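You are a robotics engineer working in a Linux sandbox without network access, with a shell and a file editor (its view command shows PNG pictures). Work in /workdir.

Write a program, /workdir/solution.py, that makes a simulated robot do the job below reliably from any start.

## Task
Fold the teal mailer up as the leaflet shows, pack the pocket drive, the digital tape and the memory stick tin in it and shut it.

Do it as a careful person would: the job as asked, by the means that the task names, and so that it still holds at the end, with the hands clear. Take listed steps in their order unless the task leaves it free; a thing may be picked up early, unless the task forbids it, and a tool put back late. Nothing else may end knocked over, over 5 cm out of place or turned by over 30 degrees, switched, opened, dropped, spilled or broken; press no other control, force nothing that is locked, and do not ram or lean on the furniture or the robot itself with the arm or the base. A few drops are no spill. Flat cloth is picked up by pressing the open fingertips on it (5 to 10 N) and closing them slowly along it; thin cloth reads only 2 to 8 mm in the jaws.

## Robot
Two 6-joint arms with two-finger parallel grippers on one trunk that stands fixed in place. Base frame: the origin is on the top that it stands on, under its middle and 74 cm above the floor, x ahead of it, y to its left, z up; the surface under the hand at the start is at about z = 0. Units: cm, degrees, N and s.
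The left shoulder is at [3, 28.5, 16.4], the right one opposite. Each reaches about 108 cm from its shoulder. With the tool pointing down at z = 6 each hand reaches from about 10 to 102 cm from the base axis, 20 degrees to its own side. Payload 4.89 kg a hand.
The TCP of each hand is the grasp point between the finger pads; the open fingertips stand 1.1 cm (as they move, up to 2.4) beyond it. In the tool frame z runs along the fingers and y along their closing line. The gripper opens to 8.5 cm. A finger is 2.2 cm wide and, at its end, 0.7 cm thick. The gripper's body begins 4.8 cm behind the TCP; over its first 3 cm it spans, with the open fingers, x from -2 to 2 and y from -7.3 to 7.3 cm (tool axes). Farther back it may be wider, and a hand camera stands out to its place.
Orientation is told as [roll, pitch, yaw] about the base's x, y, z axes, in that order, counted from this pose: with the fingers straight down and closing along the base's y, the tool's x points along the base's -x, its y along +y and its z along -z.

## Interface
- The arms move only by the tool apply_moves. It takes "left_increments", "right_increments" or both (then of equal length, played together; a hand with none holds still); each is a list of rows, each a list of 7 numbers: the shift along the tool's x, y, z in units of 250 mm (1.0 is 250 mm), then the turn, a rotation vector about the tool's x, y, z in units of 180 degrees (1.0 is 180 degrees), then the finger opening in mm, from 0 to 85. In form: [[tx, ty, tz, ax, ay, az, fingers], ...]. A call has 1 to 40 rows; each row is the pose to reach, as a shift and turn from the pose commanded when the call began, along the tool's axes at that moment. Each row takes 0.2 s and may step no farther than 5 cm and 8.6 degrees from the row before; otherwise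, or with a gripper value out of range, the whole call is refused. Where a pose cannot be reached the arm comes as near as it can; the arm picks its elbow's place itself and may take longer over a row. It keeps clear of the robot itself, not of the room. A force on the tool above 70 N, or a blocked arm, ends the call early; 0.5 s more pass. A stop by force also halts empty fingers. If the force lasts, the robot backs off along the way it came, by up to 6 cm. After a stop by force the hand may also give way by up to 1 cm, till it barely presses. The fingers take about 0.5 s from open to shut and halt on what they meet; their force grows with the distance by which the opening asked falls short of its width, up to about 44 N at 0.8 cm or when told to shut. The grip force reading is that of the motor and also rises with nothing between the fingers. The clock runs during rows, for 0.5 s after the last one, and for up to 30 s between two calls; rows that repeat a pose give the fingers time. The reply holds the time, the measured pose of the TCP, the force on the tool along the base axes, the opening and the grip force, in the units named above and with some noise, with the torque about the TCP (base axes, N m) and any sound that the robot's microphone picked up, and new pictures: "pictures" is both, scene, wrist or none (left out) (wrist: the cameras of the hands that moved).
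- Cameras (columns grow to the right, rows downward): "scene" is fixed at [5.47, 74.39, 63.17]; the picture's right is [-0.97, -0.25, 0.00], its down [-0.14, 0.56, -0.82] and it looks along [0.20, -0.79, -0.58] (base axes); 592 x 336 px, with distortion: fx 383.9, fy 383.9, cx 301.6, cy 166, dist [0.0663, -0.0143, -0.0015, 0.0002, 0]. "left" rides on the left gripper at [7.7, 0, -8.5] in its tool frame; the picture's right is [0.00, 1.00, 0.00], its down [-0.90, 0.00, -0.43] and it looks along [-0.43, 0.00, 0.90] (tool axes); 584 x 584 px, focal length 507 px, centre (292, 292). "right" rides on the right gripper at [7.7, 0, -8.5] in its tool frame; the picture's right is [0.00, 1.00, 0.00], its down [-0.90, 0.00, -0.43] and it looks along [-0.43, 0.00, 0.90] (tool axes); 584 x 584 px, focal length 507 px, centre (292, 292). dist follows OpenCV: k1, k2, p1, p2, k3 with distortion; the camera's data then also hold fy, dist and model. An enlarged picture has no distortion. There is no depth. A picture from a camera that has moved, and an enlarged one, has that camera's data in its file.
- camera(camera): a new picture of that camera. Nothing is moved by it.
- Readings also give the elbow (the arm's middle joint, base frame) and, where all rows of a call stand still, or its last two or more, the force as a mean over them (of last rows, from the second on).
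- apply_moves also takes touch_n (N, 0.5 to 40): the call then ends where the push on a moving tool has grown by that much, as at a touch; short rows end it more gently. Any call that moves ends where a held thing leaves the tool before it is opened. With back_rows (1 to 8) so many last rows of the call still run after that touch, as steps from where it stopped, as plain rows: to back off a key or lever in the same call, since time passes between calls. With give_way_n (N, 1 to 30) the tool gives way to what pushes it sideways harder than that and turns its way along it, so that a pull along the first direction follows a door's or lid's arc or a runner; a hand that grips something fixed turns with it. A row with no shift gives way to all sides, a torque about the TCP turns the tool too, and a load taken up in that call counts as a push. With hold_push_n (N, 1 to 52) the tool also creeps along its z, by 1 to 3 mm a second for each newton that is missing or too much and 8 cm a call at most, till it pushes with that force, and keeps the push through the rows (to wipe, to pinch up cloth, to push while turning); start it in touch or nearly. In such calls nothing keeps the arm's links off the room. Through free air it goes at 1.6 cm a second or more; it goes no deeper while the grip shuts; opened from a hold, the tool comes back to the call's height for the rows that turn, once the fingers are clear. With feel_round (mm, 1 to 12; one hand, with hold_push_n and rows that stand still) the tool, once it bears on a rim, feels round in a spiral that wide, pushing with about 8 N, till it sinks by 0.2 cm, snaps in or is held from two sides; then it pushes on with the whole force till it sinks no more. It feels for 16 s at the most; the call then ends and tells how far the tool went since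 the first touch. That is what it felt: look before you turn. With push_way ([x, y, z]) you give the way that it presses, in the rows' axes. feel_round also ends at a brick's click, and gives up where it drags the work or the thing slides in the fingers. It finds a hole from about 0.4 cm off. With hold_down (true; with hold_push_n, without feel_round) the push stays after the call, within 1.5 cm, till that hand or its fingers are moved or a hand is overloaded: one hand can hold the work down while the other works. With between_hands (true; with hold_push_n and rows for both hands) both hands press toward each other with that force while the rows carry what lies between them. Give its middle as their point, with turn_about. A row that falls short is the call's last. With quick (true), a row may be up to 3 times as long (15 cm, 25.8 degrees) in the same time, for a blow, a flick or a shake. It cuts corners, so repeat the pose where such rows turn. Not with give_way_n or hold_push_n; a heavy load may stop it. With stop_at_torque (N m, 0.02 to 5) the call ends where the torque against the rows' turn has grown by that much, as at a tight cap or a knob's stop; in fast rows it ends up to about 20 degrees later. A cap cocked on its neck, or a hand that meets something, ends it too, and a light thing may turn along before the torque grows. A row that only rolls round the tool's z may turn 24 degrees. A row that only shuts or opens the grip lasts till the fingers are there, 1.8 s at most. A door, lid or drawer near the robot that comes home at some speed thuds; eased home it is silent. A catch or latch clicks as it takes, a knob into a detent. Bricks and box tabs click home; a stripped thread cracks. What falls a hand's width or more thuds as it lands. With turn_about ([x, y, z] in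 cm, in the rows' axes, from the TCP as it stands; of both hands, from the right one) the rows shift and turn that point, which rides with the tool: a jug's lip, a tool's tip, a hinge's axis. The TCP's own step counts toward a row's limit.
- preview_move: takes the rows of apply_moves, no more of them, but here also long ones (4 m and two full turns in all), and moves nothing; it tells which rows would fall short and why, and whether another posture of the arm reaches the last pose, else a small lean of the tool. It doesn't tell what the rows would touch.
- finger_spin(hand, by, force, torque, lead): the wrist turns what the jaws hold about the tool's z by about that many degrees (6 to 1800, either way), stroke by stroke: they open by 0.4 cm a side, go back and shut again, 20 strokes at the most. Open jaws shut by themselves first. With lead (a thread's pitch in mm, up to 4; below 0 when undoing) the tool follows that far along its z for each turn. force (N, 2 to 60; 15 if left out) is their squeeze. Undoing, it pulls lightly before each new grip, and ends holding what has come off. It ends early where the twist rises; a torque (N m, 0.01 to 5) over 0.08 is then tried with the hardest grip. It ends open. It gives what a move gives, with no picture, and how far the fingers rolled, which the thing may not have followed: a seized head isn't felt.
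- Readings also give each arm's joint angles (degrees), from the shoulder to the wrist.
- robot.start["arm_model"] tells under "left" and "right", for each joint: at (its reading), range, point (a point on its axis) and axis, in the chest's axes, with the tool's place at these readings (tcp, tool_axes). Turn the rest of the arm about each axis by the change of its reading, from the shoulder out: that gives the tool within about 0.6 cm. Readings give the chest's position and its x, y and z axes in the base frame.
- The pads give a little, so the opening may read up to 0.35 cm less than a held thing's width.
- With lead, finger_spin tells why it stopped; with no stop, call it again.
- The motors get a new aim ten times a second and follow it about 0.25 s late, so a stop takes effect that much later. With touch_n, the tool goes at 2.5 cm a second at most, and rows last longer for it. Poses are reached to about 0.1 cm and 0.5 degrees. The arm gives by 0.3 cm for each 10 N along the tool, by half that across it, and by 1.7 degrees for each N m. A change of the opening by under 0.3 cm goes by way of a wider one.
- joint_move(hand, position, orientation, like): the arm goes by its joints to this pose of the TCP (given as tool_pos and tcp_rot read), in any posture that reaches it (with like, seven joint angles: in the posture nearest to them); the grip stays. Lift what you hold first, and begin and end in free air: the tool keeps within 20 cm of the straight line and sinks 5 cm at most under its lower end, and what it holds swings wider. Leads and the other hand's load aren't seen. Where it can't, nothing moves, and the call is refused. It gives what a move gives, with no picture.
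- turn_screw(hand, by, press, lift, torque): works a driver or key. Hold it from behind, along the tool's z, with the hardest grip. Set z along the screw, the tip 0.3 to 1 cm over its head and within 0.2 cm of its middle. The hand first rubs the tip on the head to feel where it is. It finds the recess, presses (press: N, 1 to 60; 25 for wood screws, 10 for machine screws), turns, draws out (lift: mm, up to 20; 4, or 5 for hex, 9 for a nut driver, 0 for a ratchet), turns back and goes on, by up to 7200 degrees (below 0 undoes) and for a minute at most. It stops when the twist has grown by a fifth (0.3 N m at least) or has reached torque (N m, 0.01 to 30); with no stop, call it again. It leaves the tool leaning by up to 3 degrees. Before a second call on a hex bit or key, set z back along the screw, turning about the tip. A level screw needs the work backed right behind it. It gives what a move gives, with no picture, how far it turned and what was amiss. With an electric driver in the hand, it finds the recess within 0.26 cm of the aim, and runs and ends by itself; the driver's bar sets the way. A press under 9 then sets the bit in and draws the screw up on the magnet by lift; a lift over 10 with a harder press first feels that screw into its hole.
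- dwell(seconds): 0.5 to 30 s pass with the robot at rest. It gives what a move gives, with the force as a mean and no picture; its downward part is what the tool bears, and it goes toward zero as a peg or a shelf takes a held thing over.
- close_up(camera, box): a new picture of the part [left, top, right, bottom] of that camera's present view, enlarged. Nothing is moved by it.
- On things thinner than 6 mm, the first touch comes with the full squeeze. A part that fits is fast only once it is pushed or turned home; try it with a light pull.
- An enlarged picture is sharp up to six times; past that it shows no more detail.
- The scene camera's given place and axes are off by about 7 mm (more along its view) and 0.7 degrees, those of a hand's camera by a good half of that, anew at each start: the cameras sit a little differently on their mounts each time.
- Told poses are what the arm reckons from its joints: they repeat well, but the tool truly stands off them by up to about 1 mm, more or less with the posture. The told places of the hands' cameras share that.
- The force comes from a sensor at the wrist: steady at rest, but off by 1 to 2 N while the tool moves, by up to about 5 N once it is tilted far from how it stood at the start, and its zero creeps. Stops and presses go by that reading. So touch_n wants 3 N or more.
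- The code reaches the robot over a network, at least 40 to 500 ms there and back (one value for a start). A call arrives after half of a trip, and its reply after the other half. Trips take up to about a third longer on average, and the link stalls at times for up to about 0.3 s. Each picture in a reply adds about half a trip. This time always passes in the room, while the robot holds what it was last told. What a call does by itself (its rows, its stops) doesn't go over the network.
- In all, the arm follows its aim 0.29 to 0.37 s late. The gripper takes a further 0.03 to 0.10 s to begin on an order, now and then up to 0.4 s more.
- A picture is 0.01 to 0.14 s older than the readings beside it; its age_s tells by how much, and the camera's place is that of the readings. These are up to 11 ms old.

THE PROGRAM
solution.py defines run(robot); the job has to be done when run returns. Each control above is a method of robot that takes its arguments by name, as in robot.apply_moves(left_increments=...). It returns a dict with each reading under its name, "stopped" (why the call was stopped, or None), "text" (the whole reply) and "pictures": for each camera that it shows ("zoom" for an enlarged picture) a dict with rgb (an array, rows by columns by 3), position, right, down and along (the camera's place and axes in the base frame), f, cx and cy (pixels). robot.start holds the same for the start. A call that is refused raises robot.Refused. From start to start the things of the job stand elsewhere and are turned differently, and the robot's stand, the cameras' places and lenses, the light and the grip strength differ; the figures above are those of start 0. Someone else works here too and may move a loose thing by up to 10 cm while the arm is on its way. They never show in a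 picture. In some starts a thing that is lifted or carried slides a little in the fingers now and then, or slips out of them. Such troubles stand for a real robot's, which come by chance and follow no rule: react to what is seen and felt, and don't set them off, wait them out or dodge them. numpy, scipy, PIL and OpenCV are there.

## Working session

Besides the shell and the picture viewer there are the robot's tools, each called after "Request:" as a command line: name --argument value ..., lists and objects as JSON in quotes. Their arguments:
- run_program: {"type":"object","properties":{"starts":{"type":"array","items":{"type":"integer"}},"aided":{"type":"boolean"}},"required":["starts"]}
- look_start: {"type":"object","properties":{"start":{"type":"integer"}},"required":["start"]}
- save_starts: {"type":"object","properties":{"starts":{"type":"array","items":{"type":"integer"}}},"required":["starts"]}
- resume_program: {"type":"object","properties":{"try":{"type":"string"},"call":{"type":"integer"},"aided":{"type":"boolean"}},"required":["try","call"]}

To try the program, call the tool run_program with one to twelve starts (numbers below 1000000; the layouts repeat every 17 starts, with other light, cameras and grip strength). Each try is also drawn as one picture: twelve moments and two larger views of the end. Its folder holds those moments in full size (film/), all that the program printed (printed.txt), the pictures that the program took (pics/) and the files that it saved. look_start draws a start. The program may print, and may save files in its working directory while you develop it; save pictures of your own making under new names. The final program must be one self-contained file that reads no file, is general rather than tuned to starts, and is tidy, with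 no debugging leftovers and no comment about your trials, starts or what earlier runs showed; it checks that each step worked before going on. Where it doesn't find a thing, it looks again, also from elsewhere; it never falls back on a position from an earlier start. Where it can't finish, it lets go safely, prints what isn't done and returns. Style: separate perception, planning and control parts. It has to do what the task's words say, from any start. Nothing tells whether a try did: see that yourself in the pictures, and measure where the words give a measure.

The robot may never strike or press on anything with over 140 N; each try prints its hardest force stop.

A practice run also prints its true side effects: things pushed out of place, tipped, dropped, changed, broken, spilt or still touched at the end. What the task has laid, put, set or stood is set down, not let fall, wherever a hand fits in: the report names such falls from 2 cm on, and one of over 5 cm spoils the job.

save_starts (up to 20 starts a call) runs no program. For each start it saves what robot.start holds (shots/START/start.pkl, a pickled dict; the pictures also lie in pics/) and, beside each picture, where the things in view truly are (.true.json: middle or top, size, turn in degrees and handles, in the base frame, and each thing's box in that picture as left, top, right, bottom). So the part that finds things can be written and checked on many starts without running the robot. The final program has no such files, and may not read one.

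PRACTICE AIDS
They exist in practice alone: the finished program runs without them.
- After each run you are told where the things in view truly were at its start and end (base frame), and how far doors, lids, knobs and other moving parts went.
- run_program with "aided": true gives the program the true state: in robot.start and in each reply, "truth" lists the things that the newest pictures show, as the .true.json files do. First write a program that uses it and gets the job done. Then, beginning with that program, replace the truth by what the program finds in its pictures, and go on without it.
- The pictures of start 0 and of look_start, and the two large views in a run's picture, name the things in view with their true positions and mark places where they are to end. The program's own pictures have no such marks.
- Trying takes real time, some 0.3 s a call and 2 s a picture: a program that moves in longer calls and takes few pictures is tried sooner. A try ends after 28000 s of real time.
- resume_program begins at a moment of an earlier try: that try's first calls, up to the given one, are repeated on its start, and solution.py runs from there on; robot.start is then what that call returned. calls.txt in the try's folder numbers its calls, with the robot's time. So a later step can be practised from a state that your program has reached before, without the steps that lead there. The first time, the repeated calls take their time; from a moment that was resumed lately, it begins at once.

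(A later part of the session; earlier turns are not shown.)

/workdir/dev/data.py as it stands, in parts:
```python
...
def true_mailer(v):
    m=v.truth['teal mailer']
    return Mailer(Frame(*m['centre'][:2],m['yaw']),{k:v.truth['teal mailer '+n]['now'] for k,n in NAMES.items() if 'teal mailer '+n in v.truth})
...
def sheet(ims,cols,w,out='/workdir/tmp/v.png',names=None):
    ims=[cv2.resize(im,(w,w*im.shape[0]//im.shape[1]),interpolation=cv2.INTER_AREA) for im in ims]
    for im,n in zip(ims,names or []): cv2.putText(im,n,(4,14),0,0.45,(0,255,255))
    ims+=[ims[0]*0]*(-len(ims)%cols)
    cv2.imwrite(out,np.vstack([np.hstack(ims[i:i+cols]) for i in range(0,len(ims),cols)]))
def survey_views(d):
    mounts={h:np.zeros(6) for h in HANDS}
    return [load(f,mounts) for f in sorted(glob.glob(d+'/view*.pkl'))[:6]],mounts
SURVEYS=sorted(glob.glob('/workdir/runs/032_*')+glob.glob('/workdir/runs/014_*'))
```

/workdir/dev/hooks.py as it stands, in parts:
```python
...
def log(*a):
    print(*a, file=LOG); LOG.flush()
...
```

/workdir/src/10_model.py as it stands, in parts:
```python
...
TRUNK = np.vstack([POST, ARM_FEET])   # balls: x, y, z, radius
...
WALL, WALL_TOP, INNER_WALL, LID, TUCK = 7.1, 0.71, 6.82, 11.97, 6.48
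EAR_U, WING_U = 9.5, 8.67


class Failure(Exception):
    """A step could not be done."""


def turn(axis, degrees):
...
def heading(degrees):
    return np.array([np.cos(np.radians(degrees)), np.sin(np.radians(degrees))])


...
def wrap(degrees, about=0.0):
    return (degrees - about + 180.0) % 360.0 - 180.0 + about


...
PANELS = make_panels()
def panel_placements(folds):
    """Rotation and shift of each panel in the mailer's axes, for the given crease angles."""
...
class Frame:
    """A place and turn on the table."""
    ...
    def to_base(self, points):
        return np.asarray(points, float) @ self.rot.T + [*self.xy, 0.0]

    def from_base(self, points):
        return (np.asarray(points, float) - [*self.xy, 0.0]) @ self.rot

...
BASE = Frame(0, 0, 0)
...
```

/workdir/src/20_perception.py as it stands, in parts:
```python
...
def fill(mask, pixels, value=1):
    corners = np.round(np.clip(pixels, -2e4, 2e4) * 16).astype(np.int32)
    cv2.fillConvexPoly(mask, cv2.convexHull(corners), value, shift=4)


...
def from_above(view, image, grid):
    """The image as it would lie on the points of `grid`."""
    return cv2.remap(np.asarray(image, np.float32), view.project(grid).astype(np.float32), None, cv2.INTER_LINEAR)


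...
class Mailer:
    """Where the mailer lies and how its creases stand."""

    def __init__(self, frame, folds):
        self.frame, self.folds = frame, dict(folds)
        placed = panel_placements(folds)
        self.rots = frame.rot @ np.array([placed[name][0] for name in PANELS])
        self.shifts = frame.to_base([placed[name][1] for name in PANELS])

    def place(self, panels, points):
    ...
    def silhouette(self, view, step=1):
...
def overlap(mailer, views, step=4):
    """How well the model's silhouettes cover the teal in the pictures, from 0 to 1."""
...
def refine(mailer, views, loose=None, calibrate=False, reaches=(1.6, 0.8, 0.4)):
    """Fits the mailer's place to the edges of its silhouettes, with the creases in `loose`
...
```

View /workdir/tmp/v.png

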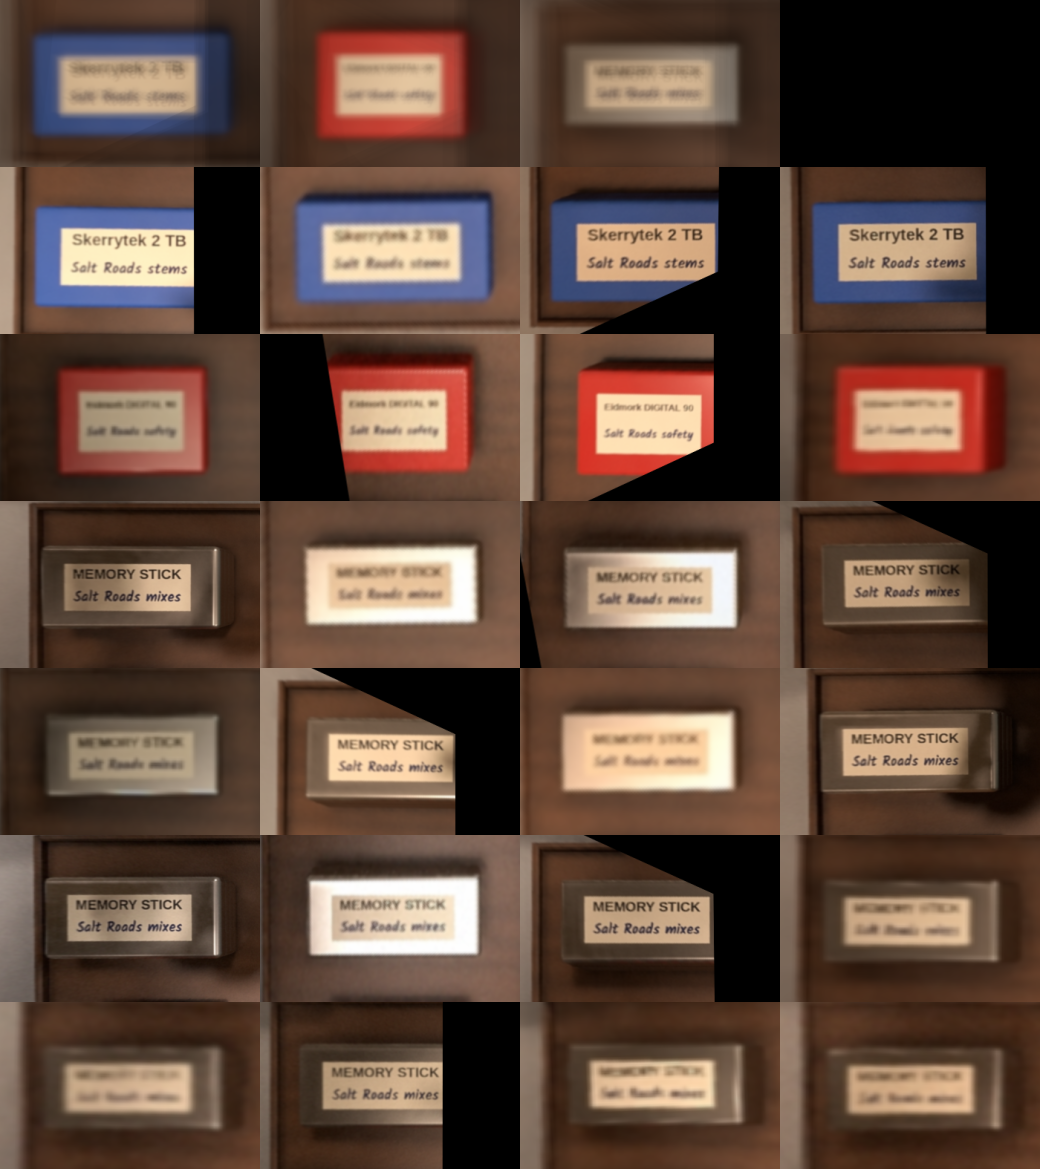

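```bash
cd /workdir; python - <<'EOF'
s=open('src/10_model.py').read()
s=s.replace('''EAR_U, WING_U = 9.5, 8.67
''','''EAR_U, WING_U = 9.5, 8.67

# What goes in, from the bottom of the stack up: length, width, thickness.
ITEMS = {'pocket drive': (10.5, 5.5, 1.6), 'digital tape': (8.0, 5.8, 1.6), 'memory stick tin': (9.5, 4.5, 1.7)}
LABEL_SHARE = (0.72, 0.57)
TRAY_FLOOR = 0.5
''')
open('src/10_model.py','w').write(s)
EOF
cat >> src/20_perception.py <<'EOF'
def search_mailer(views, folds):
    """The mailer's rough place, wherever it lies in the pictures; None if there is no teal."""
    view = max(views, key=lambda view: view.teal.sum())
    blobs, count = ndimage.label(view.teal)
    if not count:
        return None
    row, column = ndimage.center_of_mass(blobs == 1 + np.argmax(np.bincount(blobs.ravel())[1:]))
    ray = view.axes @ [*(([column, row] - view.centre) / view.focal), 1.0]
    middle = (view.place - ray * view.place[2] / ray[2])[:2]
    shape = Mailer(BASE, folds)

    def climb(place, stride):
        score = overlap(shape.moved(Frame(*place)), views, 8)
        while True:
            tries = [place + sign * step for step in np.diag([1, 1, 3]) * stride for sign in (-1, 1)]
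            scores = [overlap(shape.moved(Frame(*tried)), views, 8) for tried in tries]
            if max(scores) <= score:
                return score, place
            score, place = max(scores), tries[np.argmax(scores)]

    found = [(0, np.array([*(middle - 4 * heading(yaw + 90)), yaw])) for yaw in range(0, 360, 30)]
    for stride, keep in ((4, 5), (2, 2), (0.7, 1)):
        found = sorted((climb(place, stride) for _, place in found), key=lambda result: -result[0])[:keep]
    return shape.moved(Frame(*found[0][1]))


def search_item(view, name, top, middle, span, yaws, cell):
    """The best match for an item's outline and label at the height `top`: its score and frame."""
    length, width, _ = ITEMS[name]
    ticks = np.arange(-span - length / 2, span + length / 2, cell)
    grid = np.stack([*np.meshgrid(ticks, ticks), np.full((len(ticks),) * 2, top)], -1)
    red, green, blue = cv2.split(view.rgb + 4)
    is_blue, is_red = blue > 1.4 * red, (red > 1.8 * green) & (green < 1.45 * blue)
    colour = {'pocket drive': is_blue * 1.5 - 0.8, 'digital tape': is_red * 1.5 - 0.8}.get(name, -2.0 * (is_blue | is_red))
    layers = np.dstack([np.log(view.rgb + 12), colour - 2.0 * view.teal])
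    layers[[0, -1]] = layers[:, [0, -1]] = np.nan
    best = (-np.inf, None)
    for yaw in yaws:
        frame = Frame(*middle, yaw)
        above = from_above(view, layers, frame.to_base(grid))
        smooth = cv2.GaussianBlur(above[..., :3], (0, 0), 0.1 / cell)
        slopes = [np.nan_to_num(np.abs(np.gradient(smooth, cell, axis=axis)).sum(2)) for axis in (1, 0)]
        score = np.minimum(cv2.blur(np.nan_to_num(above[..., 3]), (round(width / cell), round(length / cell))), 0)
        for share in ((1, 1), LABEL_SHARE):
            size = np.array([width * share[1], length * share[0]]) / cell
            for k in (0, 1):
                edge = np.maximum(slopes[k] - slopes[1 - k], 0)
                side = ndimage.uniform_filter1d(edge / (edge + 1.5), round(size[1 - k]), axis=k)
                score += (np.roll(side, round(size[k] / 2), 1 - k) + np.roll(side, -round(size[k] / 2), 1 - k)) / 8
        score[np.abs(grid[..., :2]).max(2) > span] = -1
        if score.max() > best[0]:
            best = (score.max(), Frame(*frame.to_base(grid.reshape(-1, 3)[score.argmax()])[:2], yaw))
    return best


def find_item(views, name, floor, middle, span):
    """The frame of an item (v along its length) that lies within `span` of `middle`, or None."""
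    top = floor + ITEMS[name][2]
    rough = [(*search_item(view, name, top, middle, span, range(0, 180, 6), 0.25), view) for view in views]
    _, frame, view = max(rough, key=lambda result: result[0])
    score, frame = search_item(view, name, top, frame.xy, 1, frame.yaw + np.arange(-4, 5), 0.06)
    return frame if score > 0.4 else None


class Table:
    """A map of the table: where it is bare, where it ends, and how high things on it may be."""
    CELL = 0.5
    CORNER = np.array([-25.0, -70.0])
    GRID = np.stack(np.meshgrid(np.arange(-25, 90, CELL), np.arange(-70, 70, CELL), [0.0], indexing='ij'), -1)[:, :, 0]

    def __init__(self, views, mailer, items):
        bare = np.any([from_above(view, self._bare(view, mailer), self.GRID) > 0.5 for view in views], 0)
        top = np.zeros(bare.shape, np.uint8)
        fill(top, np.argwhere(bare)[:, ::-1])
        by_trunk = np.min(np.linalg.norm(self.GRID[:, :, None, :2] - TRUNK[:, :2], axis=3) - TRUNK[:, 3], 2)
        things = ndimage.binary_opening((top > 0) & ~bare & (by_trunk > 2), iterations=5)
        things = ndimage.binary_dilation(things, iterations=4, mask=~bare)
        self.heights = things * np.clip(2 * self.CELL * ndimage.distance_transform_edt(things), 8, 27)
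        for item in items:
            tray = np.all(np.abs(item.from_base(self.GRID)[..., :2]) < (7, 10), axis=2)
            self.heights[tray] = np.minimum(self.heights[tray], 2.5)
        self.room = self._distance(things | (by_trunk < 0) & (np.abs(self.GRID[..., 1]) > 20))
        self.support = self._distance(top == 0)
        self.rooms = {height: self._distance(self.heights >= height) for height in (2.5, 8, 14, 20, 27)}

    @staticmethod
    def _bare(view, mailer):
        """The smooth, evenly coloured ground round the mailer, and the mailer itself."""
        card = mailer.silhouette(view)
        ring = ndimage.binary_dilation(card, iterations=20) & ~ndimage.binary_dilation(card, iterations=8) & view.seen
        if not ring.any():
            return card
        tones = np.log(cv2.GaussianBlur(view.rgb, (0, 0), 1.3) + 12)
        tint = np.diff(tones, axis=2)
        plain = view.seen & (np.hypot(*np.gradient(tones.mean(2))) < 0.02)
        plain &= np.abs(tint - np.median(tint[ring], 0)).sum(2) < 0.13
        patches, _ = ndimage.label(ndimage.binary_erosion(plain, iterations=3, border_value=1))
        return ndimage.binary_dilation(card | np.isin(patches, patches[ring & (patches > 0)]), iterations=6)

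    def _distance(self, mask):
        if not mask.any():
            return np.full(mask.shape, 99.0)
        return self.CELL * (ndimage.distance_transform_edt(~mask) - ndimage.distance_transform_edt(mask))

    def read(self, layer, points):
        cells = np.clip(np.round((points[..., :2] - self.CORNER) / self.CELL).astype(int), 0, np.array(layer.shape) - 1)
        return layer[cells[..., 0], cells[..., 1]]


EOF
python - <<'EOF'
s=open('/workdir/src/20_perception.py').read()
s=s.replace('''    def __init__(self, frame, folds):
        self.frame, self.folds = frame, dict(folds)
        placed = panel_placements(folds)
        self.rots = frame.rot @ np.array([placed[name][0] for name in PANELS])
        self.shifts = frame.to_base([placed[name][1] for name in PANELS])
''','''    def __init__(self, frame, folds, placed=None):
        self.frame, self.folds, self.placed = frame, dict(folds), placed or panel_placements(folds)
        self.rots = frame.rot @ np.array([self.placed[name][0] for name in PANELS])
        self.shifts = frame.to_base([self.placed[name][1] for name in PANELS])

    def moved(self, frame):
        return Mailer(frame, self.folds, self.placed)
''')
open('/workdir/src/20_perception.py','w').write(s)
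EOF
cat > tmp/t.py <<'EOF'
import sys; sys.path.insert(0,'dev')
from data import *
ims=[]
for d in SURVEYS:
    vs,mounts=survey_views(d); T=true_mailer(vs[0]); t=time.time()
    M=search_mailer(vs[:2],{}); t1=time.time()
    print(d[-11:],M.frame.xy-T.frame.xy,round(wrap(M.frame.yaw-T.frame.yaw),2),round(t1-t,1),end=' ')
    M=refine(M,vs,calibrate=True); its=[]; t1=time.time()
    for n in ITEMS:
        I=find_item(vs[:2],n,0.5,(35,0),42); tr=vs[-1].truth[n]
        if I: its.append(I); print(I.xy-tr['centre'][:2],round(wrap(2*(I.yaw-90-tr['yaw']))/2),end=' ')
        else: print('NONE',end=' ')
    t2=time.time(); tb=Table(vs,M,its); print(round(t2-t1,1),round(time.time()-t2,1))
    pickle.dump([(*i.xy,i.yaw) for i in its],open(d+'/items.pkl','wb'))
    im=np.zeros(tb.room.shape+(3,),np.uint8); im[tb.support>0]=120; im[tb.room<0]=(255,0,0); m=tb.heights>0; im[m]=np.stack([0*tb.heights[m],255-tb.heights[m]*9,0*tb.heights[m]+255],1)
    ims.append(im[::-1,::-1].copy())
sheet(ims,4,330,names=[d[-11:] for d in SURVEYS])
EOF
python tmp/t.py
```

```text
/014_start1 [-0.15  0.43] -1.1 0.5 [-0.21 -0.17] 0 [-0.13  0.03] 1 [-0.19 -0.08] 0 8.0 0.4
/014_start6 [-0.26 -0.09] 1.1 0.4 [ 0.03 -0.25] 0 [ 0.26 -0.26] 0 [ 0.03 -0.13] 1 7.5 0.5
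/014_start7 [ 0.13 -0.81] 0.0 0.3 [ 0.1  -0.12] -1 [ 0.14 -0.26] 0 [ 0.2  -0.21] -1 8.3 0.5
/032_start0 [-0.47  0.09] 1.0 0.4 [-0.04  0.01] 0 NONE [-0.    0.09] 0 7.6 0.4
032_start10 [-0.09  0.04] 1.0 0.3 [-0.   -0.06] 1 [ 0.02 -0.09] 1 [-0.04  0.1 ] 1 7.7 0.4
032_start13 [-0.36 -0.07] 1.1 0.4 [-0.06  0.08] 1 NONE [-0.    0.01] 1 7.6 0.3
032_start14 [-0.83 -0.34] 0.0 0.2 [0.06 0.08] 0 NONE [0.17 0.01] 0 7.2 0.5
/032_start2 [0.28 0.26] -2.0 0.5 [ 0.09 -0.19] 1 [ 0.18 -0.15] 0 [ 0.09 -0.12] 0 7.8 0.3
/032_start3 [-0.65 -0.49] -0.1 0.4 [-0.23 -0.02] 0 NONE [-0.15  0.05] 0 7.8 0.5
/032_start5 [-0.19 -0.13] 0.0 0.4 [-0.17 -0.28] 0 NONE [-0.21 -0.18] 0 8.0 0.4
/032_start8 [ 0.47 -0.83] 1.0 0.4 [ 0.09 -0.2 ] 0 NONE [ 0.08 -0.18] 0 8.8 0.5
```

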